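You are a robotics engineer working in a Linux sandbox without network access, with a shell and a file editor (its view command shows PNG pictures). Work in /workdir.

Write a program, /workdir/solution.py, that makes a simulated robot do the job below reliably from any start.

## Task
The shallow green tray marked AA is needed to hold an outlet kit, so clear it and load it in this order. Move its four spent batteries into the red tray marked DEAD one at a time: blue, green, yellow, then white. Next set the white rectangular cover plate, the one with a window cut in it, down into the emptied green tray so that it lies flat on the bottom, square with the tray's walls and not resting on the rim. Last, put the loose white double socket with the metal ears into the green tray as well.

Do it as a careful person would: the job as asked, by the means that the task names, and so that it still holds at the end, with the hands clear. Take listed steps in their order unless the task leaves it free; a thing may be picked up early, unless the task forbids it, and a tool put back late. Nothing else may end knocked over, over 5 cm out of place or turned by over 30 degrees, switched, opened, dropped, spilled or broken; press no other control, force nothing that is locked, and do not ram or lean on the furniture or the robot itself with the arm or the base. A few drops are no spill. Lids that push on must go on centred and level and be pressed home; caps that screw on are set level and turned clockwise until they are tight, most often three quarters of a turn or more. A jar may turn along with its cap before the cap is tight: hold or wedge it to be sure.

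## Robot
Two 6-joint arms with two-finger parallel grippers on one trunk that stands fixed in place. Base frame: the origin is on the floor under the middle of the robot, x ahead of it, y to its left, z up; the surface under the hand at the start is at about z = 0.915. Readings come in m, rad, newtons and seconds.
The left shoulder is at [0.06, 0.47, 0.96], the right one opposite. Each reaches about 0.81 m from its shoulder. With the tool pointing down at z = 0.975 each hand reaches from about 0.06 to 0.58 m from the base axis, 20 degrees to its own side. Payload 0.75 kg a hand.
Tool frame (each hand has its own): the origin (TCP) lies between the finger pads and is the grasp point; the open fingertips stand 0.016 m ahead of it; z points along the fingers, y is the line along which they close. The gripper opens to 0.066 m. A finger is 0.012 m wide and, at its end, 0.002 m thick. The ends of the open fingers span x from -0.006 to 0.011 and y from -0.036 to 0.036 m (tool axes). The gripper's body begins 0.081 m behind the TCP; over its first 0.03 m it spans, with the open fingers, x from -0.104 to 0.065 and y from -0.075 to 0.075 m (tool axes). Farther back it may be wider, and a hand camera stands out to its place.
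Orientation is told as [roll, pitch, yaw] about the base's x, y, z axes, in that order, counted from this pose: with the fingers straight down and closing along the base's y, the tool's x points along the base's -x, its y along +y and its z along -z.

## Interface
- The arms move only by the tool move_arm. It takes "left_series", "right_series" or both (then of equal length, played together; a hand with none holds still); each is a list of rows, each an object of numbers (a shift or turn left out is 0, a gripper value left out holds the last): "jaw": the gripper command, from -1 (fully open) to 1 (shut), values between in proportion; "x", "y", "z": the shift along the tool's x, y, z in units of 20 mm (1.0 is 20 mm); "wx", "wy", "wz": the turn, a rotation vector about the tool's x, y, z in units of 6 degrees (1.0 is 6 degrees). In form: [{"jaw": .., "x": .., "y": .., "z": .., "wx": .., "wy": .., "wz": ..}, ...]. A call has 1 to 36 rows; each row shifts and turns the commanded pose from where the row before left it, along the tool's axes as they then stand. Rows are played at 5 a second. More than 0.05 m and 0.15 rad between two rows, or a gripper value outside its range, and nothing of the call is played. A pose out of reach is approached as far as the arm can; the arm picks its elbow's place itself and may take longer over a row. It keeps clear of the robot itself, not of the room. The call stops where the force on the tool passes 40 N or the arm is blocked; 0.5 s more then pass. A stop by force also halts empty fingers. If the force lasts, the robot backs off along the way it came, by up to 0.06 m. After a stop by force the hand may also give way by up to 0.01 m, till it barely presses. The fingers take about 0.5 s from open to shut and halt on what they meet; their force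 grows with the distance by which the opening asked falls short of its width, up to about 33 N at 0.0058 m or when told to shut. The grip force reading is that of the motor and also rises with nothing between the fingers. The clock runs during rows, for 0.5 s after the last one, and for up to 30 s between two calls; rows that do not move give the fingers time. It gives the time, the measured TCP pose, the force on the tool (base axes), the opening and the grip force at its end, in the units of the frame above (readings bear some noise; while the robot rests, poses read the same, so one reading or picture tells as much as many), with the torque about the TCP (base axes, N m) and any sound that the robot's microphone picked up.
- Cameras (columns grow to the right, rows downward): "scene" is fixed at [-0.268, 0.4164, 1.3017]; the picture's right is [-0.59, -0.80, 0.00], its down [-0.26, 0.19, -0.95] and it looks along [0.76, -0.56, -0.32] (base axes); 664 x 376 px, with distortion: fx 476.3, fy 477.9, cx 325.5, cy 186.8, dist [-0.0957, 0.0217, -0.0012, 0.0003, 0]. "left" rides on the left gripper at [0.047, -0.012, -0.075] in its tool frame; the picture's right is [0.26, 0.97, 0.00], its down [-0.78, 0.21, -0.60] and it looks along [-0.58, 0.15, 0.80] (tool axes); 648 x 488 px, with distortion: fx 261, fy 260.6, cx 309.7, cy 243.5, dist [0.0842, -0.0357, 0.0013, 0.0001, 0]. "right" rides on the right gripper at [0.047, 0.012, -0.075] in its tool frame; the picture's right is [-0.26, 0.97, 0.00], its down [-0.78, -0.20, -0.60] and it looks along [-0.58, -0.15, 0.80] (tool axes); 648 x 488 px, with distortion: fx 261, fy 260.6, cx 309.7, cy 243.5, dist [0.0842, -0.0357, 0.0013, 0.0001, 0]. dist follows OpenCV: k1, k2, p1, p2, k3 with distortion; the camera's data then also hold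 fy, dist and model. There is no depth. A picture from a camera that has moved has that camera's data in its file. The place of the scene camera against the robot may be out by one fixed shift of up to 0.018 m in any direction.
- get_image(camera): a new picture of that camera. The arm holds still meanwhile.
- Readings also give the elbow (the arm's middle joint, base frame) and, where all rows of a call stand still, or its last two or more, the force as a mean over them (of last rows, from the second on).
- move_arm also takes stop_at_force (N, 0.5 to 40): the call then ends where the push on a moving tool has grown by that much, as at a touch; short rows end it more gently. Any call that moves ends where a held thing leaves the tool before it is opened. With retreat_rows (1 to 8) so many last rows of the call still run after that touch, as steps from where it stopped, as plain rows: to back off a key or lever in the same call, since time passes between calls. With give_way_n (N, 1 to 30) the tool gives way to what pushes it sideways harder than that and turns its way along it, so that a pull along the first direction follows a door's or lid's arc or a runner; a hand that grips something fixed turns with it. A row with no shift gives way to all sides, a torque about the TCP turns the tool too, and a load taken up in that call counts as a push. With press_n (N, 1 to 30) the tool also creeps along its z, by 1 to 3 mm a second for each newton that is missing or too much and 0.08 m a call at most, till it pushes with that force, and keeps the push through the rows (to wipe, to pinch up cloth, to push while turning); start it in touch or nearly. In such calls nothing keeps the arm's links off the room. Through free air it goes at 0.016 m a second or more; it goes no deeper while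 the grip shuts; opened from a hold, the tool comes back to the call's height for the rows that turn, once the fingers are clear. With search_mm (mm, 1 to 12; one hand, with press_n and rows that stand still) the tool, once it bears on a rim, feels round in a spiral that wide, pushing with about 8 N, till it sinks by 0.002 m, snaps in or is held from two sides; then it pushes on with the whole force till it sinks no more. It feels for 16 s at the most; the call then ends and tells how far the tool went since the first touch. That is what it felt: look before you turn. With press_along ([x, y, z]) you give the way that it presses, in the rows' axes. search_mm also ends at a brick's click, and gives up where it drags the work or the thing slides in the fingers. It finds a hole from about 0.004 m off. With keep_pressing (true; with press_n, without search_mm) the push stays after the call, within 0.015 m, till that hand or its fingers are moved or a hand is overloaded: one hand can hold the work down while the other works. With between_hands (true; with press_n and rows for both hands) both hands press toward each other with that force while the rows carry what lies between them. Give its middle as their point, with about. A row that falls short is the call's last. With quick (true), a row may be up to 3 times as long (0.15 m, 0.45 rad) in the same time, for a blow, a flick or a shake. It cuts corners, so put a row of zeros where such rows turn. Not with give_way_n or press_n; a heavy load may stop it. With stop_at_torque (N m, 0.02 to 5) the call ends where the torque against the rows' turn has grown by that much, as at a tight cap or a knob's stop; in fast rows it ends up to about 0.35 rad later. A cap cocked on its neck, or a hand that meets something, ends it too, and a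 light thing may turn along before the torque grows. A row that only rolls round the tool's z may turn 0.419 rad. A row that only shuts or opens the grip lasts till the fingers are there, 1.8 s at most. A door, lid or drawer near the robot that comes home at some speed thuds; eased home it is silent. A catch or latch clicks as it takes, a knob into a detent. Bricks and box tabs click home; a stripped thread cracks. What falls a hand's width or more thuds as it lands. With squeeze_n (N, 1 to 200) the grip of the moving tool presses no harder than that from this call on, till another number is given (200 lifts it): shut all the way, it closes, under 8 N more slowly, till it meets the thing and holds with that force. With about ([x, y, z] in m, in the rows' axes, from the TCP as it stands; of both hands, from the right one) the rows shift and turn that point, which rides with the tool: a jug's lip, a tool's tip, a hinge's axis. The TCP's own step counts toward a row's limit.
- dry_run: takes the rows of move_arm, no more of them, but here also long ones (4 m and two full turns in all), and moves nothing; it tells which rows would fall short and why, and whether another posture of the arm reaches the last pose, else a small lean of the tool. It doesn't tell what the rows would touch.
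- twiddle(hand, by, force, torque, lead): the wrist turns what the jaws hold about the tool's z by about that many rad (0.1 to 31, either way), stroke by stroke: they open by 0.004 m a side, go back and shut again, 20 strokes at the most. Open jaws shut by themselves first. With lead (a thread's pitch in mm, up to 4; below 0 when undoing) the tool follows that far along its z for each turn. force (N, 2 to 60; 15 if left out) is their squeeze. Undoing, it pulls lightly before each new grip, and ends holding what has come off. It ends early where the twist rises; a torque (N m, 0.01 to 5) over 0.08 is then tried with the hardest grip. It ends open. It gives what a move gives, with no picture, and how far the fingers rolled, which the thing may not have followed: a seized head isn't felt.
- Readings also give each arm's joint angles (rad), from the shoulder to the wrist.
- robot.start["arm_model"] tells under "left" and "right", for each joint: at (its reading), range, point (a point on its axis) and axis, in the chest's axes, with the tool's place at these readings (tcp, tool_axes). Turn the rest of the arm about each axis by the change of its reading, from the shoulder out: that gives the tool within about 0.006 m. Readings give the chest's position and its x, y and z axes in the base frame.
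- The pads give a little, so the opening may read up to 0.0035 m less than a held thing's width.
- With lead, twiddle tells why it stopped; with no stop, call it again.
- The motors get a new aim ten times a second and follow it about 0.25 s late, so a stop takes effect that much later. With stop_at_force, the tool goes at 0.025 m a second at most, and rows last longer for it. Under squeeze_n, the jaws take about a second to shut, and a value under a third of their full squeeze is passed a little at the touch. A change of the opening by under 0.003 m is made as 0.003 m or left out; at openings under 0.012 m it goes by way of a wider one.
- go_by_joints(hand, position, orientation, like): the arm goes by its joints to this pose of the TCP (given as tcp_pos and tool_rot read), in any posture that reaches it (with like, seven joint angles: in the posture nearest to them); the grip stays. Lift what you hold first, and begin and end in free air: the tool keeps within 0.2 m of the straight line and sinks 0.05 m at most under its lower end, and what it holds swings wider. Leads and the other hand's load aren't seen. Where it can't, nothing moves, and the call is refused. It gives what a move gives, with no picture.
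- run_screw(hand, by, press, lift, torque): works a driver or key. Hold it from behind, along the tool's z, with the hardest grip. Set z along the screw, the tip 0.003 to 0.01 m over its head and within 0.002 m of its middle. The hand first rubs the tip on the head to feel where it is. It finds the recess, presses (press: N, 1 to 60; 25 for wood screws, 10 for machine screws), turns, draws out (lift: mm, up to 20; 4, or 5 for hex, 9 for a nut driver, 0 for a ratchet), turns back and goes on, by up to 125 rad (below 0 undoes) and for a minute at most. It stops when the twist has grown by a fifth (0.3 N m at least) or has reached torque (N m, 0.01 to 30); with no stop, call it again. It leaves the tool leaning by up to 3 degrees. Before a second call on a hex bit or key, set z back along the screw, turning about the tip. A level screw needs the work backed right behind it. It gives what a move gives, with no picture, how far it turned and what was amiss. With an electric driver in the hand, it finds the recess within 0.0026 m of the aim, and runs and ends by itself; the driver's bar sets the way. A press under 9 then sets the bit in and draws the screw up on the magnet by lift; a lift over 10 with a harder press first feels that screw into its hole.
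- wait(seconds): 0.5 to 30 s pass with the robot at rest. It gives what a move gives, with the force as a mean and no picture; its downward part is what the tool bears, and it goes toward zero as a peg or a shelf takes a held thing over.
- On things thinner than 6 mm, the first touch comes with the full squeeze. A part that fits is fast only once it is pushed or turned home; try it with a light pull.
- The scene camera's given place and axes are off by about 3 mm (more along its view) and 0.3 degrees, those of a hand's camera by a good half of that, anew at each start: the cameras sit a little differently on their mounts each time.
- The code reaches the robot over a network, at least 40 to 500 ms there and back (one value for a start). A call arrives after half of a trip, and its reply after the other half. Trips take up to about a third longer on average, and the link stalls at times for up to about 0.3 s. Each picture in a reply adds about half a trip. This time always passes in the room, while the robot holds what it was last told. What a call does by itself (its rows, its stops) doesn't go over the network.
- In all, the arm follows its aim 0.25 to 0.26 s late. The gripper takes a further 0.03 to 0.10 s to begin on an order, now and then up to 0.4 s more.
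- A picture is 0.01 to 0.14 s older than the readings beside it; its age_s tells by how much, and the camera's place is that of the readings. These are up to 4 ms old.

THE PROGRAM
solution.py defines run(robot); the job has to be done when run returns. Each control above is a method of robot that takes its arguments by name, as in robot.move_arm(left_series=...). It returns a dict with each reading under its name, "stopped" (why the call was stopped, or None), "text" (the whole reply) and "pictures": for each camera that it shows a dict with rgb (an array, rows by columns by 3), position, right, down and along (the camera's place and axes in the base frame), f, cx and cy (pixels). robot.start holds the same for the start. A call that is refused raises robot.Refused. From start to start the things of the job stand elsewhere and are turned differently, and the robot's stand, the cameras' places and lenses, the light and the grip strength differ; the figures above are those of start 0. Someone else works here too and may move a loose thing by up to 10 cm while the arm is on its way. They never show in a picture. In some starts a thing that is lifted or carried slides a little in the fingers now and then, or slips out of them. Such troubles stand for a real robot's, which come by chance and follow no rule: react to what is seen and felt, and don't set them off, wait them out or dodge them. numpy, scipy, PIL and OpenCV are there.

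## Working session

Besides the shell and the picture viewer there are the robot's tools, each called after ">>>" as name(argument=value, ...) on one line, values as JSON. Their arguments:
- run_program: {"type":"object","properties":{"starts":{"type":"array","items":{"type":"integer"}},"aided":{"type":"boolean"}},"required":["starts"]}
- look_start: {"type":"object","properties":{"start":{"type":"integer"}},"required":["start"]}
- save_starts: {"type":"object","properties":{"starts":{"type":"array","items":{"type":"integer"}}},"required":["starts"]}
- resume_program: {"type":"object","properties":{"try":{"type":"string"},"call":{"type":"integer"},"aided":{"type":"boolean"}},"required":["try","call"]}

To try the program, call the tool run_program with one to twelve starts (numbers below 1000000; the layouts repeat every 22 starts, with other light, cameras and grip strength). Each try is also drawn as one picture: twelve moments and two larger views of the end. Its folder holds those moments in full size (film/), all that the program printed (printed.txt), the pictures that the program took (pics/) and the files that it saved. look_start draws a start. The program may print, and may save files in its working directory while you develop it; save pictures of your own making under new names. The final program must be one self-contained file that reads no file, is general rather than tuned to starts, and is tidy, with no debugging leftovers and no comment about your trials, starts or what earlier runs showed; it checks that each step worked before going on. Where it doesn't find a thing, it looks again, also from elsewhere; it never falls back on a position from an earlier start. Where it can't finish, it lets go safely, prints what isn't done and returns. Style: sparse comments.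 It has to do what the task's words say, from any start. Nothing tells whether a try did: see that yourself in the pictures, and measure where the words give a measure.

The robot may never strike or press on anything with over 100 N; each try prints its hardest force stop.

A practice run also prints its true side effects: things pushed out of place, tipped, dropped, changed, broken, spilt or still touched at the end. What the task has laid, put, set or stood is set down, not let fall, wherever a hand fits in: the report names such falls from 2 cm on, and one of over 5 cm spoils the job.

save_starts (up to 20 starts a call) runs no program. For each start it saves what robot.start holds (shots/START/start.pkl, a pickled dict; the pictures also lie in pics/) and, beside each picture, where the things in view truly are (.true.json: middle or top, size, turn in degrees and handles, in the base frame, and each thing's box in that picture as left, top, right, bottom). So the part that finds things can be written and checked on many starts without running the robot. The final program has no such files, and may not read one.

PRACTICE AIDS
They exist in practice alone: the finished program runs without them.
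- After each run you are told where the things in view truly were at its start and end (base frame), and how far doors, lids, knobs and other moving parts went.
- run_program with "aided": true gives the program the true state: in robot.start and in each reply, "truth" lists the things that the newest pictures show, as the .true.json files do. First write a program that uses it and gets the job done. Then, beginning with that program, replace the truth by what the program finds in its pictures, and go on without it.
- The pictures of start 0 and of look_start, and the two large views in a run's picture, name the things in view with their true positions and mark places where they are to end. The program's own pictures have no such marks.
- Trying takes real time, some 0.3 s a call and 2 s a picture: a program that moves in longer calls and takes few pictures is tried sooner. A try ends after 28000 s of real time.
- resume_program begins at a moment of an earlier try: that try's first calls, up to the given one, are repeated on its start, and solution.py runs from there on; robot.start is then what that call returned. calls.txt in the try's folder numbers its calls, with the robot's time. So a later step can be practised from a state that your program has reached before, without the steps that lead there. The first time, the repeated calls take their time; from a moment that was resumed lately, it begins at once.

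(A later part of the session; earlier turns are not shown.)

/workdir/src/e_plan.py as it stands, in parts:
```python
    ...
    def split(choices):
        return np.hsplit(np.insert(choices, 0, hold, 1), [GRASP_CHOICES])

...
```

```bash
cd /workdir && cat src/d_scene.py src/e_plan.py
```

```text
# ---------------------------------------------------------------- what lies where

class Scene:
    CLUTTER_HEIGHT = 0.075

    def __init__(self):
        self.green = Tray('green tray', 'green', (0.13, 0.09, 0.022))
        self.red = Tray('red tray', 'red', (0.10, 0.09, 0.04))
        self.trays = [self.green, self.red]
        self.batteries = [Battery(colour) for colour in ('blue', 'green', 'yellow', 'white')]
        self.plate, self.socket = Plate(), Socket()
        self.things = self.trays + [self.plate, self.socket] + self.batteries
        self.steps = {**{battery: self.red for battery in self.batteries}, self.plate: self.green, self.socket: self.green}
        self.free = self.shaded = np.zeros(WORKTOP.shape, bool)
        self.room = self.to_clutter = None
        self.missed_at = np.zeros(3)

    def add_free(self, cells, shaded=False):
        """Bench that is bare or bears things of the job. The rest is clutter, unless those things merely hide it."""
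        self.free, self.shaded = self.free | cells, self.shaded | shaded
        bench = np.indices(WORKTOP.shape)[0] >= ndimage.percentile_filter(self.free.argmax(0), 35, 300)
        unknown = ndimage.binary_opening(np.maximum.accumulate(self.free, 0) & ~self.free, iterations=5)
        clutter = ndimage.binary_propagation(ndimage.binary_erosion(unknown, iterations=9) & ~self.shaded, mask=unknown)
        self.room, self.to_clutter = (cv2.distanceTransform(mask.astype(np.uint8), cv2.DIST_L2, 5) * WORKTOP.cell
                                      for mask in (bench & ~clutter, ~clutter))

    def tray_under(self, T):
        for tray in self.trays:
            if T is not None and tray.pose is not None and box_distance((inv(tray.pose) @ T)[:2, 3], tray.inside) < 0:
                return tray
        return None

    def floor(self, thing, tray):
        if tray is None:
            return BENCH
        on_plate = thing is not self.plate and self.tray_under(self.plate.pose) is tray
        return BENCH + tray.WALL + on_plate * self.plate.size[2]

    def put(self, thing, T):
        if thing in self.trays and thing.pose is not None and T[:3, 0] @ thing.pose[:3, 0] < 0:
            T = T @ pose(rotation=turn('z', np.pi))
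        for other in self.steps:
            if self.tray_under(other.pose) is thing:
                other.pose = T @ inv(thing.pose) @ other.pose
        if thing.pose is None or norm((T - thing.pose)[:2, 3]) > 0.005:
            distance = box_distance(apply(inv(T), WORKTOP.points(T[2, 3])), thing.size)
            self.add_free(distance < 0.01, distance < 0.03)
        thing.pose = T

    def lies_in(self, thing, tray):
        if thing.pose is None:
            return False
        if thing in self.batteries:
            return self.tray_under(thing.pose) is tray
        points = apply(inv(tray.pose) @ thing.pose, thing.surface)
        raised = thing.pose[2, 3] - thing.top - self.floor(thing, tray)
        if thing is self.plate and (slant(thing.pose) > 0.08 or raised > 0.005):
            return False
        return box_distance(points, tray.inside).max() < 0.003

    def gaps(self, points, but=()):
        """For sets of points: the least distance to each thing, and (under None) to the clutter."""
        gaps = {None: corner_distance(WORKTOP.look_up(self.to_clutter, points[..., :2]) - 0.003,
                                      points[..., 2] - BENCH - self.CLUTTER_HEIGHT).min(-1)}
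        low = points[..., 2] < BENCH + 0.08
        sets, points = np.nonzero(low)[0], points[low]
        for thing in self.things:
            if thing not in but and thing.pose is not None:
                near = norm(points - thing.pose[:3, 3]) < norm(thing.size) / 2 + 0.03
                gaps[thing] = np.full(len(low), 0.03)
                np.minimum.at(gaps[thing], sets[near], thing.distance(apply(inv(thing.pose), points[near])))
        return gaps

    def gap(self, points, but=()):
        return np.min(list(self.gaps(points, but).values()), 0)

    def part_for(self, thing, tray, view):
        if thing not in self.batteries:
            return view
        if tray is not None:
            return tray.peer(view, thing)
        return view.only(~np.any([view.cover(apply(t.pose, t.corners), 3) for t in self.trays], 0))

    def follow(self, thing, view):
        """Refines a thing's pose from close by, where much of it may be hidden. False if it is no longer there."""
        sighting = thing.fit(self.part_for(thing, self.tray_under(thing.pose), view), thing.pose, UNMOVED)
        print('#follow', thing.name, round(sighting.seen, 2), round(sighting.fit, 2), ((sighting.pose - thing.pose)[:3, 3] * 1000).round(1))
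        if sighting.seen > 0.25 and sighting.fit > 0.6:
            self.put(thing, sighting.pose)
        if sighting.seen < 0.15 or sighting.fit > 0.45:
            return True
        false_alarm = norm(thing.pose[:3, 3] - self.missed_at) < 0.005  # it has been found just here since
        self.missed_at = thing.pose[:3, 3]
        return false_alarm

    def sightings(self, thing, tray, view, thorough=True):
        """The thing in that tray, or with None on the bench: first where it was, then wherever it seems to be."""
        part, floor = self.part_for(thing, tray, view), self.floor(thing, tray)
        low, high = (tray.pose[:2, 3] - 0.1, tray.pose[:2, 3] + 0.1) if tray else view.bounds()
        found = []
        if thing.pose is not None and (thing in self.trays or self.tray_under(thing.pose) is tray):
            found.append(thing.recognise(part, flat_pose(*thing.pose[:2, 3], floor + thing.top, heading(thing.pose))))
            if found[0].score > 0.65:
                return found
        found += [thing.recognise(part, guess, slack=thing.size[0] / 14) for guess in thing.candidates(part, low, high, floor)]
        if self.delivered(thing, tray) and thing in self.batteries:
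            found += thing.glimpses(view, tray)
        elif thorough and thing not in self.trays and not any(s.seen > 0.5 and s.fit > thing.least_fit + 0.1 for s in found):
            found += [s for sighting in found for s in self.propped(thing, part, sighting.pose)]
        return [s for s in found if thing in self.trays or self.tray_under(s.pose) is tray]

    def propped(self, thing, view, T):
        """Fits of a thing that does not lie flat at T, but has one side up on something."""
        sight = (view.camera - T)[:3, 3]
        for (axis, angle), way in itertools.product(thing.props, (1, -1)):
            guess = shifted(T, 0.009 * sight / sight[2]) @ pose(rotation=turn(axis, way * angle))
            sighting = thing.recognise(view, guess, PROPPED, 0.008)
            if apply(sighting.pose, thing.surface)[:, 2].min() > T[2, 3] - thing.top - 0.003:
                yield Sighting(sighting.pose, sighting.seen, sighting.fit - 0.1)

    def delivered(self, thing, tray):
        return tray is not None and tray is self.steps[thing] and tray is self.tray_under(thing.pose)

    def convincing(self, thing, tray, sighting):
        if thing.pose is not None and norm((sighting.pose - thing.pose)[:3, 3]) < 0.005 and sighting.fit > 0.8:
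            return sighting.seen > (0.18 if thing in self.trays else 0.25)
        if self.delivered(thing, tray) and thing is not self.plate:  # its colour or its holes are proof enough
            return sighting.seen > 0.5 and sighting.fit > 0.25
        return sighting.seen > (0.7 if thing in self.batteries else 0.5) and sighting.fit > thing.least_fit

    def find(self, thing, view, places=None):
        """Looks for a thing in a view, and notes where it is. Returns the sighting, if any."""
        places = [None] if thing in self.trays else places or [None] + self.trays
        for _ in range(2):
            found = [s for tray in places for s in self.sightings(thing, tray, view) if self.convincing(thing, tray, s)]
            if found or thing is not self.socket:
                break
            thing.lay(not thing.on_side)
        best = max(found, key=lambda sighting: sighting.score, default=None)
        print('#find', thing.name, best and (round(best.seen, 2), round(best.fit, 2), best.pose[:3, 3].round(4), round(np.degrees(heading(best.pose)), 1), round(np.degrees(slant(best.pose)), 1)))
        if best:
            self.put(thing, best.pose)
        return best


# ---------------------------------------------------------------- planning

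GRASP_CHOICES, SPOT_CHOICES = 6, 7
Plan = collections.namedtuple('Plan', 'cost arm goal grasp spot')
Load = collections.namedtuple('Load', 'thing grip width')  # grip: the hand's pose in the thing's frame


def best_choice(cost, count, start=None, rng=np.random.default_rng(0)):
    """Minimises a cost over so many numbers in [-1, 1], by sampling ever closer round the best so far."""
    choices = rng.uniform(-1, 1, (900, count)) * np.where(rng.random((900, count)) < 0.4, 0.2, 1)
    if start is not None:
        choices[0] = start
    costs = cost(choices)
    for scale, kept in zip(np.geomspace(0.6, 0.03, 22), np.geomspace(40, 4, 22).astype(int)):
        best = np.argsort(costs)[:kept]
        trials = np.repeat(choices[best], 160 // kept, 0)
        trials = np.clip(trials + scale * rng.standard_normal(trials.shape) * (rng.random(trials.shape) < 0.35), -1, 1)
        choices, costs = np.vstack([choices[best], trials]), np.r_[costs[best], cost(trials)]
    return costs.min(), choices[costs.argmin()][None]


def nearness(gap, scale=0.0016):
    return np.exp(-np.maximum(gap, 0) / scale) - np.minimum(gap, 0) / scale


def crowding(scene, points, but, battery_weight):
    return sum((battery_weight if thing in scene.batteries else 8) * (nearness(gap) + 2 * (gap < 0))
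               for thing, gap in scene.gaps(points, but).items())


def posture(arm, hands):
    return arm.strain(hands) + (slant(hands) / 0.55) ** 2 + (slant(hands) / 0.8) ** 8


def pick_cost(scene, arm, thing, lying, choice):
    grip, width, opening, cost = thing.grasp(choice)
    local = apply(grip, hand_points(opening))
    closing = [apply(grip, hand_points(width + share * (opening - width))[:, :8]) for share in (0.3, 0.65)]
    return (cost + posture(arm, lying @ grip) + 8 * nearness(thing.distance(local).min(1))
            + crowding(scene, apply(lying, np.concatenate([local] + closing, 1)), [thing], 5))


def spot(scene, thing, goal, choice):
    """For choices in [-1, 1]: poses to let a thing go at, and their costs. The goal is a tray or a pose on the bench."""
    x, y, yaw, half_turn, about_x, about_y, height = choice.T
    tray = goal if isinstance(goal, Tray) else None
    if tray is None:
        frame, leeway, cost = goal, (0.01, 0.01, 0.2), x ** 2 + y ** 2 + yaw ** 2
    elif thing in scene.batteries:  # toward the walls, which leaves room for the next
        frame, leeway = tray.pose, (0.03, 0.03, 1.7)
        cost = 1.5 - 1.5 * np.abs(y * np.cos(1.7 * yaw) - x * np.sin(1.7 * yaw)) + 0.7 * np.sin(3.4 * yaw) ** 2
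    elif thing is scene.plate:
        frame, leeway, cost = tray.pose, (0, 0.005, 0), 0
    else:  # askew, so that it bridges the plate's window
        frame, leeway, cost = tray.pose, (0.005, 0.008, 0.5), x ** 2 + y ** 2 + 3 * (np.abs(yaw) - 0.4) ** 2
    R = turn('z', yaw * leeway[2] + np.pi * (half_turn > 0))
    R = R @ turn('y', about_y * thing.tilts[1]) @ turn('x', about_x * thing.tilts[0])
    fall = -(R[:, 2] @ thing.surface.T).min(1) - thing.top + 0.012 * np.maximum(height, 0)
    T = frame @ pose(np.stack([x * leeway[0], y * leeway[1], 0 * x], 1), R)
    T[:, 2, 3] = scene.floor(thing, tray) + thing.top + fall
    if tray is None:
        return T, cost + fall / 0.002
    outside = box_distance(apply(inv(frame) @ T, thing.surface), tray.inside).max(1) > 0
    return T, cost + fall / 0.005 + (fall / 0.012) ** 6 + IMPOSSIBLE * outside


def place_cost(scene, arm, thing, grip, width, goal, choice):
    T, cost = spot(scene, thing, goal, choice)
    points = np.concatenate([apply(T @ grip, hand_points(width + 0.003)), apply(T, thing.surface)], 1)
    but = [thing, scene.plate] if goal is scene.green else [thing]
    return cost + posture(arm, T @ grip) + crowding(scene, points, but, 2)


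def bench_spot(scene, thing, choice):
    x, y, yaw = choice.T
    T = flat_pose(0.38 + 0.14 * x, 0.35 * y, BENCH + thing.top, 1.7 * yaw)
    points = apply(T, thing.surface)
    room = WORKTOP.look_up(scene.room, points[..., :2]).min(1)
    return T, IMPOSSIBLE * (nearness(room, 0.01) + nearness(scene.gap(points, [thing]), 0.005))


def plan_carry(scene, arm, thing, goal):
    def split(choices):
        return np.hsplit(np.insert(choices, 0, hold, 1), [GRASP_CHOICES])

    def cost(choices):
        grasp, where = split(choices)
        grip, width = thing.grasp(grasp)[:2]
        return pick_cost(scene, arm, thing, thing.pose, grasp) + place_cost(scene, arm, thing, grip, width, goal, where)

    plans = []
    for hold in (-1, 1, -1, 1):
        total, choice = best_choice(cost, GRASP_CHOICES + SPOT_CHOICES - 1)
        plans.append(Plan(total, arm, goal, *split(choice)))
    return min(plans, key=lambda plan: plan.cost)


def plan_relay(scene, first, second, thing, tray):
    """The first arm lays the thing on bare bench, where the second can take it as it needs to."""
    def cost(choices):
        grasp, where = choices[:, :GRASP_CHOICES], choices[:, GRASP_CHOICES:-3]
        grip, width = thing.grasp(grasp)[:2]
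        lying, total = bench_spot(scene, thing, choices[:, -3:])
        stretch = np.maximum(norm((lying[:, :3, 3] - first.shoulder)[:, :2]) - 0.52, 0)
        return (total + (stretch / 0.06) ** 2 + pick_cost(scene, second, thing, lying, grasp)
                + place_cost(scene, second, thing, grip, width, tray, where))

    onward, choice = best_choice(cost, GRASP_CHOICES + SPOT_CHOICES + 3)
    plan = plan_carry(scene, first, thing, bench_spot(scene, thing, choice[:, -3:])[0][0])
    return plan._replace(cost=plan.cost + onward + 3)


def plan_step(scene, arms, thing, tray):
    def reaching(T):
        return [arm for arm in arms if norm(T[:3, 3] - arm.shoulder) < REACH + 0.17]

    plans = [plan_carry(scene, arm, thing, tray) for arm in reaching(thing.pose) if arm in reaching(tray.pose)]
    if all(plan.cost > 9 for plan in plans):
        plans += [plan_relay(scene, first, second, thing, tray)
                  for first in reaching(thing.pose) for second in reaching(tray.pose)]
    plans = [plan for plan in plans if plan.cost < 1.5 * IMPOSSIBLE]
    if not plans:
        raise Setback(f'no hand can take the {thing.name} to the {tray.name}')
    return min(plans, key=lambda plan: plan.cost)


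def plan_release(scene, arm, load, goal, start):
    """Where to let go of what the hand holds: at the goal if it can, else anywhere on bare bench."""
    if goal is not None:
        total, choice = best_choice(lambda choices: place_cost(scene, arm, *load, goal, choices), SPOT_CHOICES, start)
        if total < IMPOSSIBLE / 2:
            return spot(scene, load.thing, goal, choice)[0][0]

    def cost(choices):
        lying, total = bench_spot(scene, load.thing, choices[:, -3:])
        return total + 10 * norm((lying - arm.pose)[:, :2, 3]) + place_cost(scene, arm, *load, lying, choices[:, :-3])

    choice = best_choice(cost, SPOT_CHOICES + 3)[1]
    return spot(scene, load.thing, bench_spot(scene, load.thing, choice[:, -3:])[0], choice[:, :-3])[0][0]


def plan_view(scene, view, place, size, like, load):
    """A pose for the hand from which a box shows whole, from near and above. The view tells what the hand hides."""
    arm, body = view.arm, moving_points(view.width, load)[::2]
    marks = apply(place, grid(np.linspace(-1, 1, 7), np.linspace(-1, 1, 7), [1]) * (size / 2 + [0.012, 0.012, 0]))

    def hands(choices):
        position = [*place[:2, 3], BENCH + 0.125] + choices[:, :3] * [0.25, 0.25, 0.09]
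        return pose(position, from_rotvec(choices[:, 3:] * [0.9, 0.9, 0]) @ turn('z', 2 * choices[:, 5]) @ like[:3, :3])

    def cost(choices):
        H = hands(choices)
        hidden = 1 - view.sees(apply(view.hand @ inv(H), marks)).mean(1)
        sight = (H @ arm.camera_in_hand() - place)[:, :3, 3]
        total = 14 * hidden + 14 * hidden ** 4 + 10 * norm(sight) + (norm(sight) / 0.24) ** 6
        total += 8 * (1 - unit(sight)[:, 2]) + 0.3 * norm(choices[:, 3:]) ** 2
        total += arm.strain(H) + 10 * nearness(headroom(scene, apply(H, body), load))
        if load:  # low, level and well over the bench
            total += (((H[:, 2, 3] - BENCH - 0.05) / 0.02) ** 2 + 4 * norm(choices[:, 3:]) ** 2
                      + 25 * nearness(WORKTOP.look_up(scene.room, H[:, :2, 3]), 0.025))
        return total

    total, choice = best_choice(cost, 6)
    return total, hands(choice)[0]


def moving_points(width, load):
    return np.vstack([hand_points(width)] + ([apply(inv(load.grip), load.thing.surface)] if load else []))


def headroom(scene, points, load):
    """How much lower the points could pass. A load is carried low, so that it would not fall far."""
    above = points[..., 2].min(-1) - BENCH
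    if load:
        return np.minimum(scene.gap(points, [load.thing]) - 0.009, above - 0.045)
    return np.minimum(scene.gap(points) - 0.02, above - 0.055)


def plan_route(scene, arm, goal, width, load):
    """Two poses, above the hand and above the goal, with a clear straight way between them."""
    start, body = arm.pose, moving_points(width, load)
    for level in min(start[2, 3], goal[2, 3]) + np.arange(0, 0.2, 0.003):
        ends = [arm.within_reach(shifted(T, max(level - T[2, 3], 0) * UP)) for T in (start, goal)]
        way = np.concatenate([ends, arm.true_pose(np.array(arm.path(*ends, 0.012)))])
        if headroom(scene, apply(way, body), load).min() > 0:
            return ends
    raise Setback('the way is blocked')
```

```bash
cd /workdir && cat src/f_job.py; cat devlog.py devdrop.py
```

```text
# ---------------------------------------------------------------- the job

class Job:
    # For the left hand, mirrored for the right: x, y, height over the bench, yaw and lean in degrees.
    SURVEY = [(0.27, 0.14, 0.20, 0, 0), (0.39, 0.10, 0.18, -10, 0), (0.41, -0.11, 0.10, 20, 42),
              (0.40, -0.03, 0.08, -50, 28), (0.40, 0.15, 0.075, -110, 0), (0.45, 0.28, 0.18, 0, 0),
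              (0.37, 0.25, 0.08, 60, 0), (0.28, 0.44, 0.21, 0, 0)]

    def __init__(self, robot):
        self.arms = [Arm(robot, 'left'), Arm(robot, 'right')]
        self.scene = Scene()
        self.arm = None  # the one at work; the other waits at the last pose of the survey
        self.load = None
        self.open_views = {}

    def survey_pose(self, index):
        x, y, height, yaw, lean = self.SURVEY[index]
        position = np.array([x, y * self.arm.side, BENCH + height])
        leaning = from_rotvec(np.radians(lean) * unit(np.cross(position - self.arm.shoulder, UP)))
        return pose(position, leaning @ turn('z', np.radians(yaw * self.arm.side)) @ DOWN)

    def survey(self):
        """Pictures the bench with both hands, to calibrate the arms and to see what lies where."""
        inner, outer = sorted(self.arms, key=lambda arm: abs(arm.pose[1, 3]))
        self.arm = outer
        self.go(self.survey_pose(-1))
        views, order = [], list(range(len(self.SURVEY)))
        for self.arm, indices in ((inner, order), (outer, order[::-1])):
            for index in indices:
                self.go(self.survey_pose(index), jaw=OPEN)
                views.append(View(self.arm))
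            fit_mount(self.arm, views[-len(indices):])
            self.open_views[self.arm] = views[-1]
        misfit = calibrate(self.arms, views)
        print('#calibration', misfit)
        if misfit > 1:
            raise DeadEnd('the arms could not be calibrated')
        self.scene.add_free(bare_bench(views))
        for thing in self.scene.things[:4]:
            found = [s for view in views for s in self.scene.sightings(thing, None, view, False) if s.score > 0.3]
            if found:
                self.scene.put(thing, max(found, key=lambda sighting: sighting.score).pose)
        for thing in self.scene.things[:4]:
            if thing.pose is None:
                self.locate(thing)

    # moving

    def check_load(self):
        if self.load and self.arm.width < self.load.width - 0.006:
            thing, T = self.load.thing, self.arm.pose @ inv(self.load.grip)
            thing.pose = flat_pose(*T[:2, 3], self.scene.floor(thing, self.scene.tray_under(T)) + thing.top, heading(T))
            self.load = None
            raise Setback(f'the {thing.name} is not in the fingers')

    def go(self, goal, step=0.025, jaw=None):
        for _ in range(3):
            stopped = self.arm.travel(goal, step=min(step, 0.016) if self.load else step, jaw=jaw)
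            self.check_load()
            if not stopped:
                return
            step /= 2
        raise Setback('the arm was stopped: ' + stopped)

    def fly(self, goal, jaw=None):
        goal = self.arm.within_reach(goal)
        rise, over = plan_route(self.scene, self.arm, goal, max(self.arm.width, jaw or 0), self.load)
        if rise[2, 3] > self.arm.pose[2, 3] + 0.002:
            self.go(rise, 0.01)
        self.go(over, jaw=jaw)
        if over[2, 3] > goal[2, 3] + 0.002:
            self.go(goal, 0.01)

    def use(self, arm):
        if self.arm not in (arm, None):
            self.fly(self.survey_pose(-1), OPEN)
        self.arm = arm

    def lower(self, goal, press):
        """Eases the hand down to the goal and a little past it. Returns how far above the goal it stays."""
        near = shifted(goal, 0.005 * UP)
        self.arm.move(near, step=0.005)
        print('#near', ((self.arm.pose - near)[:3, 3] * 1000).round(1))
        if (self.arm.pose - near)[2, 3] > 0.006:
            return (self.arm.pose - goal)[2, 3]
        self.arm.settle(near, 0.0012, 0.004, 2)
        above = np.inf
        for _ in range(3):
            stopped = self.arm.move(shifted(goal, -press * UP), step=0.003)
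            before, above = above, (self.arm.pose - goal)[2, 3]
            print('#lower', round(press * 1000, 1), ((self.arm.pose - goal)[:3, 3] * 1000).round(1), np.degrees(to_rotvec(self.arm.pose[:3, :3] @ goal[:3, :3].T)).round(1))
            if stopped or above < 0.001 or above > before - 0.0006:
                break
            press += min(above, 0.003)
        return above

    # looking

    def look(self):
        """A new picture. What the hand holds is measured in it, and then left out of it."""
        view = View(self.arm).locate()
        if self.load:
            thing, grip, _ = self.load
            sighting = max((thing.fit(view, view.hand @ inv(grip), HELD * scale, 0.004 * scale) for scale in (1, 3)),
                           key=lambda sighting: round(sighting.fit, 1))
            D = grip @ inv(view.hand) @ sighting.pose
            print('#held', round(sighting.seen, 2), round(sighting.fit, 2), (D[:3, 3] * 1000).round(1), np.degrees(to_rotvec(D[:3, :3])).round(1))
            if sighting.seen > 0.15 and sighting.fit > 0.7:
                self.load = self.load._replace(grip=inv(sighting.pose) @ view.hand)
        return self.past_load(view)

    def past_load(self, view):
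        if not self.load:
            return view
        return view.only(~view.cover(apply(view.hand @ inv(self.load.grip), self.load.thing.surface), 4))

    def look_at(self, place, size, like=None):
        options = []
        for arm in [self.arm] if self.load else self.arms:
            view = copy.copy(self.open_views[arm])
            view.width = arm.width if self.load else OPEN
            cost, hand = plan_view(self.scene, self.past_load(view.locate()), place, size,
                                   arm.pose if like is None else like, self.load)
            options.append((cost + 1.2 * (arm is not self.arm), arm, hand))
        _, arm, hand = min(options, key=lambda option: option[0])
        print('#view', arm.name, [round(o[0], 1) for o in options], hand[:3, 3].round(3))
        self.use(arm)
        self.fly(hand, None if self.load else OPEN)
        return self.look()

    def spot_in(self, view, thing):
        """Looks for a thing in a view, after bringing the trays up to date, and then also its neighbours."""
        def shows(other):
            return (other is not thing and other.pose is not None and not (self.load and other is self.load.thing)
                    and norm((view.camera - other.pose)[:3, 3]) < 0.3 and view.sees(apply(other.pose, other.surface)).mean() > 0.7)

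        scene = self.scene
        for tray in filter(shows, scene.trays):
            scene.find(tray, view)
        sighting = scene.find(thing, view)
        for other in scene.steps:
            if shows(other):
                scene.find(other, view, [scene.tray_under(other.pose)])
            elif other in scene.batteries and other.pose is None and shows(scene.green):
                scene.find(other, view, [scene.green])
        return sighting

    def closer_look(self, thing, like):
        home = self.scene.green if thing.pose is None else self.scene.tray_under(thing.pose) or thing
        for _ in range(2):
            expected = home.pose
            sighting = self.spot_in(self.look_at(expected, home.size, like), thing)
            if norm((home.pose - expected)[:2, 3]) < 0.02:
                break
        return sighting

    def search(self, thing, like=None):
        """Gets a close look at a thing: where it was last seen, else round about, else all over the bench."""
        if (thing.pose is not None or thing in self.scene.batteries) and self.closer_look(thing, like):
            return True
        last = (self.arm.pose if thing.pose is None else thing.pose)[:2, 3]
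        places = list(last + np.array([[-0.06, -0.06], [-0.06, 0.06], [0.05, 0.06], [0.05, -0.06]]))
        if not self.load:
            places += sorted(grid([0.3, 0.41, 0.52], np.arange(-0.45, 0.5, 0.15)), key=lambda xy: norm(xy - last))
        return any(self.spot_in(self.look_at(pose((x, y, BENCH)), np.array([0.12, 0.14, 0]), like), thing)
                   and self.closer_look(thing, like) for x, y in places)

    def locate(self, thing):
        if not (self.search(thing) or self.search(thing, pose(rotation=turn('z', np.pi / 2) @ DOWN))):
            raise DeadEnd(f'the {thing.name} is nowhere to be seen')

    # handling

    def pick(self, thing, plan):
        grip, width, opening, _ = (values[0] for values in thing.grasp(plan.grasp))
        print('#pick', thing.name, plan.arm.name, round(plan.cost, 1), 'w', width, round(opening, 4), 'lean', round(np.degrees(slant(thing.pose @ grip))), plan.grasp.round(2))
        back = pose((0, 0, -0.03))
        self.use(plan.arm)
        self.fly(thing.pose @ grip @ back, opening)
        if not self.scene.follow(thing, self.look()):
            raise Setback(f'the {thing.name} has moved')
        hand = thing.pose @ grip
        self.arm.settle(hand @ pose((0, 0, -0.006 - min(thing.size[2], 0.02))))
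        if self.lower(hand, 0.002 if thing is self.scene.plate else 0) > max(0.6 * thing.size[2], 0.007):
            self.go(hand @ back, 0.006)
            raise Setback(f'the fingers did not get round the {thing.name}')
        self.arm.set_jaw(0, squeeze_n=25)
        print('#closed', self.arm.width, ((self.arm.pose - hand)[:3, 3] * 1000).round(1))
        if not -0.005 < self.arm.width - width < 0.004:
            self.arm.set_jaw(opening)
            self.go(hand @ back, 0.006)
            raise Setback(f'the fingers missed the {thing.name}')
        self.load = Load(thing, inv(thing.pose) @ self.arm.pose, width)
        self.load.grip[:3, 3] -= grip[:3, 1] * (grip[:3, 1] @ (self.load.grip - grip)[:3, 3])  # the jaws centre it

    def place(self, goal, choice=None):
        scene, thing = self.scene, self.load.thing
        if isinstance(goal, Tray) and not self.search(goal, spot(scene, thing, goal, choice)[0][0] @ self.load.grip):
            self.place(None)
            self.locate(goal)
            return
        lying = plan_release(scene, self.arm, self.load, goal, choice)
        tray = scene.tray_under(lying)
        print('#place', tray and tray.name, lying[:3, 3].round(4), round(np.degrees(heading(lying)), 1), 'lean', round(np.degrees(slant(lying @ self.load.grip))))
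        rim = BENCH + (tray.size[2] if tray else 0.02)
        entry = (rim + 0.01 - apply(lying, thing.surface)[:, 2].min()) * UP
        if tray:
            entry[:2] = np.clip((tray.pose - lying)[:2, 3], -0.003, 0.003)
        self.fly(shifted(lying, entry) @ self.load.grip)
        view = self.look()
        if tray:
            before = tray.pose
            if not scene.follow(tray, view):
                raise Setback(f'the {tray.name} has moved')
            lying = tray.pose @ inv(before) @ lying
        hand = lying @ self.load.grip
        self.arm.settle(shifted(hand, entry))
        self.check_load()
        if self.lower(hand, 0.001) > (0.016 if thing in scene.batteries else 0.008):
            self.go(shifted(hand, entry), 0.006)
            raise Setback(f'the {thing.name} would not go down')
        self.arm.set_jaw(self.load.width + 0.006)
        self.load = None
        thing.pose = flat_pose(*lying[:2, 3], scene.floor(thing, tray) + thing.top, heading(lying))
        self.go(self.arm.pose @ pose((0, 0, -0.03)), 0.006)
        self.arm.anchor()  # letting go may have shifted the robot's own command

    def carry_out(self, thing, tray):
        plan, placings = None, 0
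        for attempt in range(14):
            try:
                if attempt == 0:
                    self.locate(tray)
                if not self.load:
                    self.locate(thing)
                    if self.scene.lies_in(thing, tray):
                        return
                    plan, placings = plan_step(self.scene, self.arms, thing, tray), 0
                    self.pick(thing, plan)
                placings += 1
                self.place(plan.goal if placings <= 3 else None, plan.spot)
            except Setback as trouble:
                print(f'Trying again: {trouble}.')
                self.arm.command = None
        raise DeadEnd(f'the {thing.name} could not be put into the {tray.name}')

    def finish(self):
        if self.load:
            self.place(None)
        self.use(None)


def run(robot):
    job = Job(robot)
    steps = list(job.scene.steps.items())
    try:
        job.survey()
        while steps:
            job.carry_out(*steps[0])
            steps.pop(0)
        print('All done.')
    except (Setback, DeadEnd, robot.Refused) as trouble:
        print(f'Giving up: {trouble}.')
        print('Not done: ' + ', '.join(f'{thing.name} into the {tray.name}' for thing, tray in steps) + '.')
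    try:
        job.finish()
    except (Setback, robot.Refused) as trouble:
        print(f'The hand is not clear: {trouble}.')


# ---- development logger (never part of the final program)
import pickle as _pickle, time as _time
class _Logged:
    def __init__(self, robot):
        self._r = robot; self.start = robot.start; self.Refused = robot.Refused; self.log = [('start', None, robot.start)]
    def __getattr__(self, name):
        def call(**kw):
            if len(self.log) > 380: raise SystemError('too many calls')
            try: out = getattr(self._r, name)(**kw)
            except self.Refused as e:
                self.log.append((name, kw, {'refused': str(e)})); print('REFUSED', name, e); raise
            self.log.append((name, kw, out))
            if out.get('stopped'): print('STOPPED', out['stopped'][:70])
            return out
        return call
_run = run
def run(robot):
    import sys, io
    r = _Logged(robot); t = _time.time(); old = sys.stdout; buf = io.StringIO()
    class Tee:
        def write(s, x): buf.write(' [%d]\n' % (len(r.log) - 1) if x == '\n' else x)
        def flush(s): pass
    sys.stdout = Tee(); globals()['_R'] = r
    try: _run(r)
    except SystemError as e: print('ABORT', e)
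    finally:
        sys.stdout = old
        _pickle.dump(r.log, open('log.pkl', 'wb')); open('out.txt', 'w').write(buf.getvalue())
        print('\n'.join(l for l in buf.getvalue().split('\n') if l and not l.startswith('#'))[-500:])
        print('real %.0f s, cpu %.0f s' % (_time.time() - t, _time.process_time()))


# ---- development only: lets go of loads in mid-carry, to exercise the recovery
_rng = np.random.default_rng(int(_time.time() * 1000) % 2 ** 31)
_drops = {'cover plate': 1, 'socket': 2}
_jobs = []
_init = Job.__init__
def _new_init(self, robot):
    _init(self, robot); _jobs.append(self)
Job.__init__ = _new_init
_play = Arm.play
def _new_play(self, targets, jaw=None, **options):
    job = _jobs[-1] if _jobs else None
    if job and job.load and _drops.get(job.load.thing.name) and len(targets) > 6 and _rng.random() < 0.45:
        k = int(_rng.integers(len(targets) // 2, len(targets)))
        if targets[k][2, 3] > 0.96 and not _play(self, targets[:k + 1]):
            _drops[job.load.thing.name] -= 1
            hold = self.command
            _play(self, [hold] * 2, job.load.width + 0.004); _play(self, [hold] * 2, 0)
            print('TEST DROP', job.load.thing.name[-6:], round(self.pose[2, 3], 3))
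            self.command = None
            return 'test drop'
    return _play(self, targets, jaw, **options)
Arm.play = _new_play
```

```bash
cd /workdir && cat off.py ed.py o.sh pic.py chk.py t29.py; ls runs | tail -40; grep -n "battery" runs/016_start38/out.txt | head -80
```

```text
"""Offline replay of logged runs."""
import pickle,os,glob,sys,types,numpy as np,cv2
from mont import mont
def module(parts=None):
    m=types.ModuleType('sol')
    for f in parts or sorted(glob.glob('/workdir/src/*.py')):
        exec(compile(open(f).read(),f,'exec'),m.__dict__)
    return m
S=module()
class Stub:
    class Refused(Exception): pass
    def get_image(s,camera): return s.next
def key(t):
    n=t['name']; sz=t.get('size',[0])[0]
    if n=='parts bin': return 'red' if sz==0.1 else 'green' if sz==0.13 else None
    return {'cover plate':'plate','spare outlet':'outlet','AA battery':'bat'}.get(n)
def load(run,nsurvey=None,redo=False):
    log=pickle.load(open(f'/workdir/runs/{run}/log.pkl','rb'))
    nsurvey=nsurvey or (14 if int(run[:3])<12 else 16)
    r=Stub(); r.start=log[0][2]
    arms=[S.Arm(r,'left'),S.Arm(r,'right')]; views=[]
    for i,(k,a,o) in enumerate(log):
        if 'left_tcp_pos' in o:
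            for arm in arms: arm.take(o)
        if k=='get_image' and a['camera']!='scene':
            r.next=o; v=S.View(arms[a['camera']=='right']); v.truth=o.get('truth',[]); v.call=i; views.append(v)
    f=f'/workdir/runs/{run}/cal.pkl'
    if os.path.exists(f) and not redo:
        for arm,c in zip(arms,pickle.load(open(f,'rb'))): arm.mount,arm.mount_shift,arm.calibration=c
    else:
        for arm in arms: S.fit_mount(arm,[v for v in views[:nsurvey] if v.arm is arm])
        print('cal',S.calibrate(arms,views[:nsurvey]))
        pickle.dump([(a.mount,a.mount_shift,a.calibration) for a in arms],open(f,'wb'))
    for v in views: v.locate()
    return arms,views,log
def bgr(v,s=1):
    im=np.ascontiguousarray(v.rgb[...,::-1].clip(0,255).astype(np.uint8))
    return cv2.resize(im,None,fx=s,fy=s,interpolation=cv2.INTER_CUBIC) if s!=1 else im
def line(im,v,X,col,s=1):
    u=v.project(X); z=((X-v.camera[:3,3])@v.camera[:3,2])
    for i in range(len(u)-1):
        if z[i]>0.02 and z[i+1]>0.02 and np.abs(u[i:i+2]).max()<2000: cv2.line(im,tuple(np.round(((u[i]+.5)*s-.5)*16).astype(int)),tuple(np.round(((u[i+1]+.5)*s-.5)*16).astype(int)),col,1,cv2.LINE_AA,4)
def dots(im,u,col,s=1,r=1):
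    for p in u:
        if np.abs(p).max()<2000: cv2.circle(im,tuple(np.round(((p+.5)*s-.5)*16).astype(int)),int(r*16),col,-1,cv2.LINE_AA,4)
def truth_overlay(v,s=1):
    from dev import rectpts
    im=bgr(v,s)
    for t in v.truth:
        if key(t) and 'centre' in t:
            c=np.array(t['centre'])
            for z in (c[2]-t['size'][2]/2,c[2]+t['size'][2]/2): line(im,v,rectpts(c,t['size'],t['yaw'],z),(255,0,255),s)
    return im
def show_fit(v,th,T,size=(420,320),feat=False,label=''):
    pts,d,w=th.outline(v,T); f=v.paint(th.paint)
    found,n,fall=v.edges(f,pts,d,w,2); u=v.project(pts)
    lo,hi=np.clip(u.min(0),0,[648,488]),np.clip(u.max(0),0,[648,488]); c=(lo+hi)/2; s=min(size[0]/(hi-lo+24)[0],size[1]/(hi-lo+24)[1])
    M=np.array([[s,0,size[0]/2-s*c[0]],[0,s,size[1]/2-s*c[1]]])
    src=bgr(v) if not feat else cv2.cvtColor(((f-f.min())/np.ptp(f)*255).astype(np.uint8),8)
    im=cv2.warpAffine(src,M,size,flags=cv2.INTER_CUBIC)
    ok=(fall>th.contrast)&(S.norm(found-u)<1.3)
    uu=u*s+M[:,2]
    dots(im,uu[ok],(255,255,0),1,1.2); dots(im,uu[~ok],(255,0,255),1,1.2)
    cv2.putText(im,label,(3,12),0,.45,(0,255,255),1)
    return im
def sub(p,a,b):
    s=open(p).read(); assert s.count(a)==1,(p,a,s.count(a)); open(p,'w').write(s.replace(a,b))
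def between(p,a,b,new):
    s=open(p).read(); assert s.count(a)==1,(p,a,s.count(a)); i=s.index(a); j=s.index(b,i) if b else len(s); open(p,'w').write(s[:i]+new+s[j:])
#!/bin/sh
# o.sh run from to
sed 's/np.float64//g; s/array//g; s/[()]//g; s/  */ /g' runs/$1/out.txt | awk -F'[][]' -v a=${2:-0} -v b=${3:-99999} '{n=$(NF-1)} n+0>=a && n+0<=b'
from off import *
ims=[]
for a in sys.argv[2:]:
    if '_' in a: log=pickle.load(open(f'runs/{a}/log.pkl','rb')); continue
    c=min((i for i,l in enumerate(log) if l[0]=='get_image'),key=lambda i:abs(i-int(a)))
    p=list(log[c][2]['pictures'].values())[0]; im=np.ascontiguousarray(np.asarray(p['rgb'])[...,::-1]); cv2.putText(im,str(c),(5,480),0,.9,(0,255,255),2); ims.append(im)
mont(ims,'v/a.png',min(len(ims),3),float(sys.argv[1]))
"""Truth check of aided runs: most batteries seen in the red tray at once, red/green tray jumps."""
import pickle,glob,sys,numpy as np
from off import key
for d in sorted(glob.glob('/workdir/runs/'+sys.argv[1]+'_*')):
    log=pickle.load(open(d+'/log.pkl','rb')); last={}; most=0; jumps=[]
    for i,(k,kw,o) in enumerate(log):
        T=[t for t in o.get('truth') or [] if key(t) and 'centre' in t]
        for t in T:
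            n=key(t)
            if n in('red','green'):
                if n in last:
                    dd=np.linalg.norm(np.subtract(t['centre'],last[n]['centre']))
                    if dd>.0035: jumps.append('%s@%d %.0fmm %.0fdeg'%(n,i,dd*1e3,(t['yaw']-last[n]['yaw']+180)%360-180))
                last[n]=t
        if 'red' in last: most=max(most,len({tuple(t['centre']) for t in T if key(t)=='bat' and np.linalg.norm(np.subtract(t['centre'],last['red']['centre']))<.045 and t['centre'][2]<.945}))
    print(d[14:],'in red:',most,jumps)
from off import *
import io,contextlib
np.set_printoptions(precision=1,suppress=True)
for run,a in (('015_start37',270),('015_start38',245)):
    arms,views,log=load(run); out=[]
    for v in views:
        if v.call<a or v.call>a+64: continue
        sc=S.Scene(); sc.add_free(np.ones(S.WORKTOP.shape,bool))
        L={key(t):t for w in views if w.call>a for t in w.truth if 'centre' in t}
        for n,th,dy in (('green',sc.green,0),('red',sc.red,0),('plate',sc.plate,90)): th.pose=S.flat_pose(*L[n]['centre'],np.radians(L[n]['yaw']+dy))
        c=np.array(L['outlet']['centre']); sc.socket.pose=S.flat_pose(c[0]+.02,c[1]-.01,.928,0)
        with contextlib.redirect_stdout(io.StringIO()): s=sc.find(sc.socket,v)
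        vis=v.sees(S.apply(S.flat_pose(*c,np.radians(L['outlet']['yaw']+90)),S.grid(np.linspace(-.033,.033,9),[-.01,.01],[.017]))).mean(); d=S.norm(c-v.camera[:3,3])
        if s or (vis>.5 and d<.3): print(run,v.call,'vis %.1f d %.2f'%(vis,d),s and (sc.socket.on_side,round(s.seen,2),round(s.fit,2),(S.inv(s.pose)@np.r_[c,1])[:3]*1e3,round((np.degrees(S.heading(s.pose))-L['outlet']['yaw'])%180-90,1),round(np.degrees(S.slant(s.pose)))))
011_start6
011_start7
011_start9
012_start10
012_start11
012_start12
012_start13
012_start14
012_start15
012_start21
012_start4
013_start14
013_start16
013_start17
013_start18
013_start19
013_start20
013_start3
013_start5
014_start22
014_start23
014_start24
014_start26
014_start28
014_start29
014_start30
014_start31
014_start32
014_start33
014_start34
014_start35
015_start25
015_start27
015_start36
015_start37
015_start38
015_start39
015_start40
015_start41
016_start38
9:#find blue battery None [41]
10:#find green battery None [41]
11:#find yellow battery None [41]
12:#find white battery (np.float64(1.0), np.float64(0.7), array([0.4952, 0.0259, 0.931 ]), np.float64(144.9), np.float64(0.0)) [41]
21:#find blue battery None [50]
22:#find blue battery None [50]
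23:#find green battery None [50]
24:#find yellow battery None [50]
25:#find white battery (np.float64(1.0), np.float64(0.7), array([0.4948, 0.0304, 0.931 ]), np.float64(145.5), np.float64(0.0)) [50]
29:#find blue battery None [52]
30:#find blue battery None [52]
31:#find green battery None [52]
32:#find yellow battery None [52]
33:#find white battery (np.float64(1.0), np.float64(0.71), array([0.5045, 0.0811, 0.931 ]), np.float64(146.7), np.float64(0.0)) [52]
36:#find blue battery None [54]
37:#find white battery (np.float64(0.79), np.float64(0.8), array([0.5206, 0.076 , 0.931 ]), np.float64(148.7), np.float64(0.0)) [54]
40:#find blue battery None [56]
41:#find blue battery None [56]
42:#find green battery None [56]
43:#find yellow battery None [56]
44:#find white battery (np.float64(0.78), np.float64(0.8), array([0.4516, 0.0624, 0.931 ]), np.float64(146.5), np.float64(0.0)) [56]
47:#find blue battery None [58]
51:#find blue battery None [60]
52:#find blue battery None [60]
53:#find green battery None [60]
54:#find yellow battery None [60]
55:#find white battery (np.float64(1.0), np.float64(0.71), array([0.4807, 0.0435, 0.931 ]), np.float64(146.5), np.float64(0.0)) [60]
59:#find blue battery None [62]
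60:#find blue battery None [62]
61:#find green battery None [62]
62:#find yellow battery None [62]
63:#find white battery (np.float64(1.0), np.float64(0.68), array([0.4531, 0.0572, 0.931 ]), np.float64(148.5), np.float64(0.0)) [62]
67:#find blue battery None [66]
68:#find blue battery None [66]
69:#find green battery None [66]
70:#find yellow battery None [66]
71:#find white battery (np.float64(0.87), np.float64(0.81), array([0.451 , 0.0621, 0.931 ]), np.float64(146.2), np.float64(0.0)) [66]
74:#find blue battery None [68]
75:#find white battery (np.float64(1.0), np.float64(0.68), array([0.4486, 0.0579, 0.931 ]), np.float64(146.2), np.float64(0.0)) [68]
77:#find blue battery None [70]
79:#find blue battery None [72]
81:#find blue battery None [74]
85:#find blue battery (np.float64(1.0), np.float64(0.99), array([0.4018, 0.2923, 0.926 ]), np.float64(68.0), np.float64(0.0)) [76]
90:#find blue battery (np.float64(1.0), np.float64(0.95), array([0.4015, 0.2923, 0.926 ]), np.float64(67.8), np.float64(0.0)) [78]
91:#find green battery None [78]
92:#find yellow battery None [78]
93:#find white battery (np.float64(1.0), np.float64(0.76), array([0.4774, 0.0486, 0.931 ]), np.float64(146.5), np.float64(0.0)) [78]
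99:#find blue battery (np.float64(1.0), np.float64(0.9), array([0.4017, 0.2921, 0.926 ]), np.float64(68.1), np.float64(0.0)) [80]
100:#find green battery None [80]
101:#find yellow battery None [80]
106:#find green battery None [82]
107:#find green battery None [82]
108:#find yellow battery None [82]
109:#find white battery (np.float64(1.0), np.float64(0.68), array([0.5231, 0.071 , 0.931 ]), np.float64(147.4), np.float64(0.0)) [82]
113:#find green battery (np.float64(0.88), np.float64(0.7), array([0.4584, 0.0538, 0.9763]), np.float64(163.9), np.float64(27.4)) [84]
114:#find yellow battery None [84]
115:#find white battery (np.float64(1.0), np.float64(0.73), array([0.447 , 0.0584, 0.931 ]), np.float64(147.3), np.float64(0.0)) [84]
119:#find green battery None [88]
120:#find yellow battery None [88]
121:#find white battery (np.float64(1.0), np.float64(0.68), array([0.451 , 0.0605, 0.931 ]), np.float64(147.3), np.float64(0.0)) [88]
124:#find green battery None [90]
125:#find blue battery (np.float64(0.66), np.float64(0.86), array([0.4013, 0.2923, 0.926 ]), np.float64(68.3), np.float64(0.0)) [90]
126:#find white battery (np.float64(1.0), np.float64(0.72), array([0.4495, 0.0625, 0.931 ]), np.float64(146.2), np.float64(0.0)) [90]
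130:#find green battery None [92]
131:#find yellow battery None [92]
132:#find white battery (np.float64(1.0), np.float64(0.7), array([0.5259, 0.0729, 0.931 ]), np.float64(147.3), np.float64(0.0)) [92]
136:#find green battery None [94]
137:#find yellow battery None [94]
138:#find white battery (np.float64(1.0), np.float64(0.71), array([0.5279, 0.067 , 0.931 ]), np.float64(147.1), np.float64(0.0)) [94]
141:#find green battery None [96]
142:#find white battery (np.float64(1.0), np.float64(0.69), array([0.4986, 0.0255, 0.931 ]), np.float64(144.8), np.float64(0.0)) [96]
146:#find green battery None [98]
147:#find yellow battery None [98]
148:#find white battery (np.float64(1.0), np.float64(0.73), array([0.4801, 0.0438, 0.931 ]), np.float64(146.4), np.float64(0.0)) [98]
151:#find green battery None [100]
152:#find white battery (np.float64(1.0), np.float64(0.69), array([0.4742, 0.0395, 0.931 ]), np.float64(146.3), np.float64(0.0)) [100]
154:#find green battery None [104]
157:#find green battery None [106]
159:#find green battery None [108]
162:#find green battery None [111]
```

```bash
cd /workdir && cat > t30.py <<'E'
import glob,re,collections
R=collections.defaultdict(list)
for f in sorted(glob.glob('runs/01[2-5]_*/out.txt')):
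    for l in open(f):
        if l.startswith('#find') and 'battery' in l and 'None' not in l:
            n=[float(x) for x in re.findall(r'-?\d+\.\d*(?:e-?\d+)?',l.replace('float64',''))]
            R[(l.split()[1],round(n[4],3) if n[6]==0 else 'prop')].append((n[1],n[0],f[5:-8],l.split()[-1],n[4]))
for k in sorted(R,key=str):
    v=sorted(R[k]); print(k,len(v),[x for x in v if x[0]>.26][:12] if k[1]!=.926 else [x[0] for x in v][::len(v)//20])
E
python3 t30.py
```

```text
Traceback (most recent call last):
  File "/workdir/t30.py", line 7, in <module>
    R[(l.split()[1],round(n[4],3) if n[6]==0 else 'prop')].append((n[1],n[0],f[5:-8],l.split()[-1],n[4]))
                                     ~^^^
IndexError: list index out of range
```

```bash
cd /workdir && sed -i 's/l.replace(.float64.,..))\]/l.replace("float64",""))]+[0]/' t30.py && python3 t30.py | cut -c1-420
```

```text
('blue', -167.0) 1 [(0.3489, 0.26, '012_start12', '[169]', -167.0)]
('blue', -172.3) 1 [(0.3012, 0.26, '014_start26', '[132]', -172.3)]
('blue', 0.922) 8 [(1.0, 0.91, '015_start37', '[62]', 0.922), (1.0, 0.94, '013_start17', '[60]', 0.922), (1.0, 1.0, '012_start15', '[55]', 0.922), (1.0, 1.0, '013_start3', '[64]', 0.922), (1.0, 1.0, '013_start3', '[66]', 0.922), (1.0, 1.0, '015_start36', '[70]', 0.922), (1.0, 1.0, '015_start37', '[64]', 0.922), (1.0, 1.0, '015_start39', '[62]', 0.922)]
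('blue', 0.926) 334 [0.5, 0.74, 0.85, 0.88, 0.91, 0.92, 0.94, 0.95, 0.96, 0.97, 0.98, 0.98, 0.99, 1.0, 1.0, 1.0, 1.0, 1.0, 1.0, 1.0, 1.0]
('blue', 100.6) 1 [(0.3926, 0.26, '015_start40', '[233]', 100.6)]
('blue', 67.7) 1 [(0.4056, 0.26, '015_start38', '[331]', 67.7)]
('blue', 68.1) 1 [(0.4007, 0.26, '015_start38', '[319]', 68.1)]
('blue', 8.5) 1 [(0.2714, 0.26, '015_start41', '[189]', 8.5)]
('green', -10.1) 2 [(0.3903, 0.26, '014_start24', '[115]', -10.1), (0.3954, 0.26, '014_start24', '[113]', -10.1)]
('green', -112.8) 1 [(0.39, 0.26, '013_start5', '[99]', -112.8)]
('green', -115.2) 1 [(0.3908, 0.26, '013_start5', '[126]', -115.2)]
('green', -171.1) 1 [(0.4184, 0.26, '015_start37', '[364]', -171.1)]
('green', -172.8) 1 [(0.4172, 0.26, '015_start37', '[274]', -172.8)]
('green', -172.9) 1 [(0.4165, 0.26, '015_start37', '[256]', -172.9)]
('green', -175.0) 1 [(0.4219, 0.26, '015_start37', '[349]', -175.0)]
('green', -175.1) 3 [(0.4172, 0.26, '015_start37', '[334]', -175.1), (0.4181, 0.26, '015_start37', '[340]', -175.1), (0.4197, 0.26, '015_start37', '[338]', -175.1)]
('green', -9.5) 1 [(0.3932, 0.26, '014_start24', '[87]', -9.5)]
('green', 0.3) 1 []
('green', 0.922) 3 [(1.0, 1.0, '013_start17', '[112]', 0.922), (1.0, 1.0, '013_start3', '[117]', 0.922), (1.0, 1.0, '015_start39', '[114]', 0.922)]
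('green', 0.926) 242 [0.37, 0.45, 0.52, 0.57, 0.66, 0.73, 0.77, 0.8, 0.84, 0.86, 0.88, 0.9, 0.91, 0.93, 0.95, 0.96, 0.98, 0.99, 1.0, 1.0, 1.0]
('green', 1.0) 1 [(0.2638, 0.26, '015_start41', '[130]', 1.0)]
('green', 10.2) 1 []
('green', 105.1) 1 [(0.3311, 0.26, '014_start34', '[184]', 105.1)]
('green', 116.7) 1 [(0.3773, 0.26, '012_start15', '[124]', 116.7)]
('green', 129.1) 1 [(0.4154, 0.26, '013_start17', '[211]', 129.1)]
('green', 139.7) 1 [(0.3707, 0.26, '012_start11', '[213]', 139.7)]
('green', 148.3) 1 [(0.3969, 0.26, '014_start32', '[102]', 148.3)]
('green', 150.7) 1 [(0.3952, 0.26, '015_start27', '[126]', 150.7)]
('green', 150.8) 1 [(0.3968, 0.26, '015_start27', '[138]', 150.8)]
('green', 150.9) 1 [(0.3978, 0.26, '015_start27', '[88]', 150.9)]
('green', 158.7) 4 [(0.3838, 0.26, '013_start3', '[185]', 158.7), (0.3866, 0.26, '013_start3', '[249]', 158.7), (0.3936, 0.26, '013_start3', '[140]', 158.7), (0.3937, 0.26, '013_start3', '[198]', 158.7)]
('green', 159.0) 1 [(0.3961, 0.26, '013_start3', '[238]', 159.0)]
('green', 3.4) 1 []
('green', 3.5) 1 []
('green', 74.1) 1 [(0.3823, 0.26, '015_start25', '[138]', 74.1)]
('green', 94.0) 1 [(0.2823, 0.26, '013_start20', '[179]', 94.0)]
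('green', 95.8) 1 [(0.3499, 0.26, '015_start36', '[144]', 95.8)]
('green', 96.7) 1 [(0.3515, 0.26, '015_start36', '[194]', 96.7)]
('white', 'prop') 1 [(0.7, 1.0, '013_start17', '[72]', 0.936)]
('white', -52.1) 1 [(0.4222, 0.26, '015_start39', '[306]', -52.1)]
('white', -8.4) 2 [(0.3898, 0.26, '014_start24', '[171]', -8.4), (0.4001, 0.26, '014_start24', '[200]', -8.4)]
('white', 0.922) 7 [(0.93, 1.0, '015_start37', '[197]', 0.922), (0.94, 1.0, '013_start17', '[197]', 0.922), (0.96, 1.0, '013_start3', '[224]', 0.922), (0.98, 1.0, '015_start36', '[194]', 0.922), (0.99, 1.0, '012_start15', '[161]', 0.922), (0.99, 1.0, '014_start35', '[191]', 0.922), (1.0, 1.0, '015_start39', '[214]', 0.922)]
('white', 0.926) 260 [0.51, 0.86, 0.91, 0.94, 0.96, 0.97, 0.98, 0.98, 0.99, 1.0, 1.0, 1.0, 1.0, 1.0, 1.0, 1.0, 1.0, 1.0, 1.0, 1.0]
('white', 131.1) 1 [(0.381, 0.26, '014_start29', '[182]', 131.1)]
('white', 146.0) 1 [(0.3884, 0.26, '012_start10', '[134]', 146.0)]
('white', 32.1) 1 [(0.398, 0.26, '015_start37', '[364]', 32.1)]
('white', 42.6) 1 [(0.4495, 0.26, '013_start17', '[240]', 42.6)]
('yellow', -15.7) 1 [(0.3903, 0.26, '013_start3', '[238]', -15.7)]
('yellow', 0.922) 5 [(0.98, 1.0, '015_start37', '[144]', 0.922), (0.99, 1.0, '015_start36', '[144]', 0.922), (0.99, 1.0, '015_start39', '[164]', 0.922), (1.0, 1.0, '013_start3', '[172]', 0.922), (1.0, 1.0, '014_start35', '[141]', 0.922)]
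('yellow', 0.926) 285 [0.49, 0.76, 0.87, 0.93, 0.94, 0.95, 0.97, 0.98, 0.98, 0.99, 1.0, 1.0, 1.0, 1.0, 1.0, 1.0, 1.0, 1.0, 1.0, 1.0, 1.0]
('yellow', 104.4) 1 [(0.3765, 0.26, '015_start36', '[268]', 104.4)]
('yellow', 3.5) 1 []
('yellow', 97.0) 1 [(0.3249, 0.26, '013_start20', '[177]', 97.0)]
```

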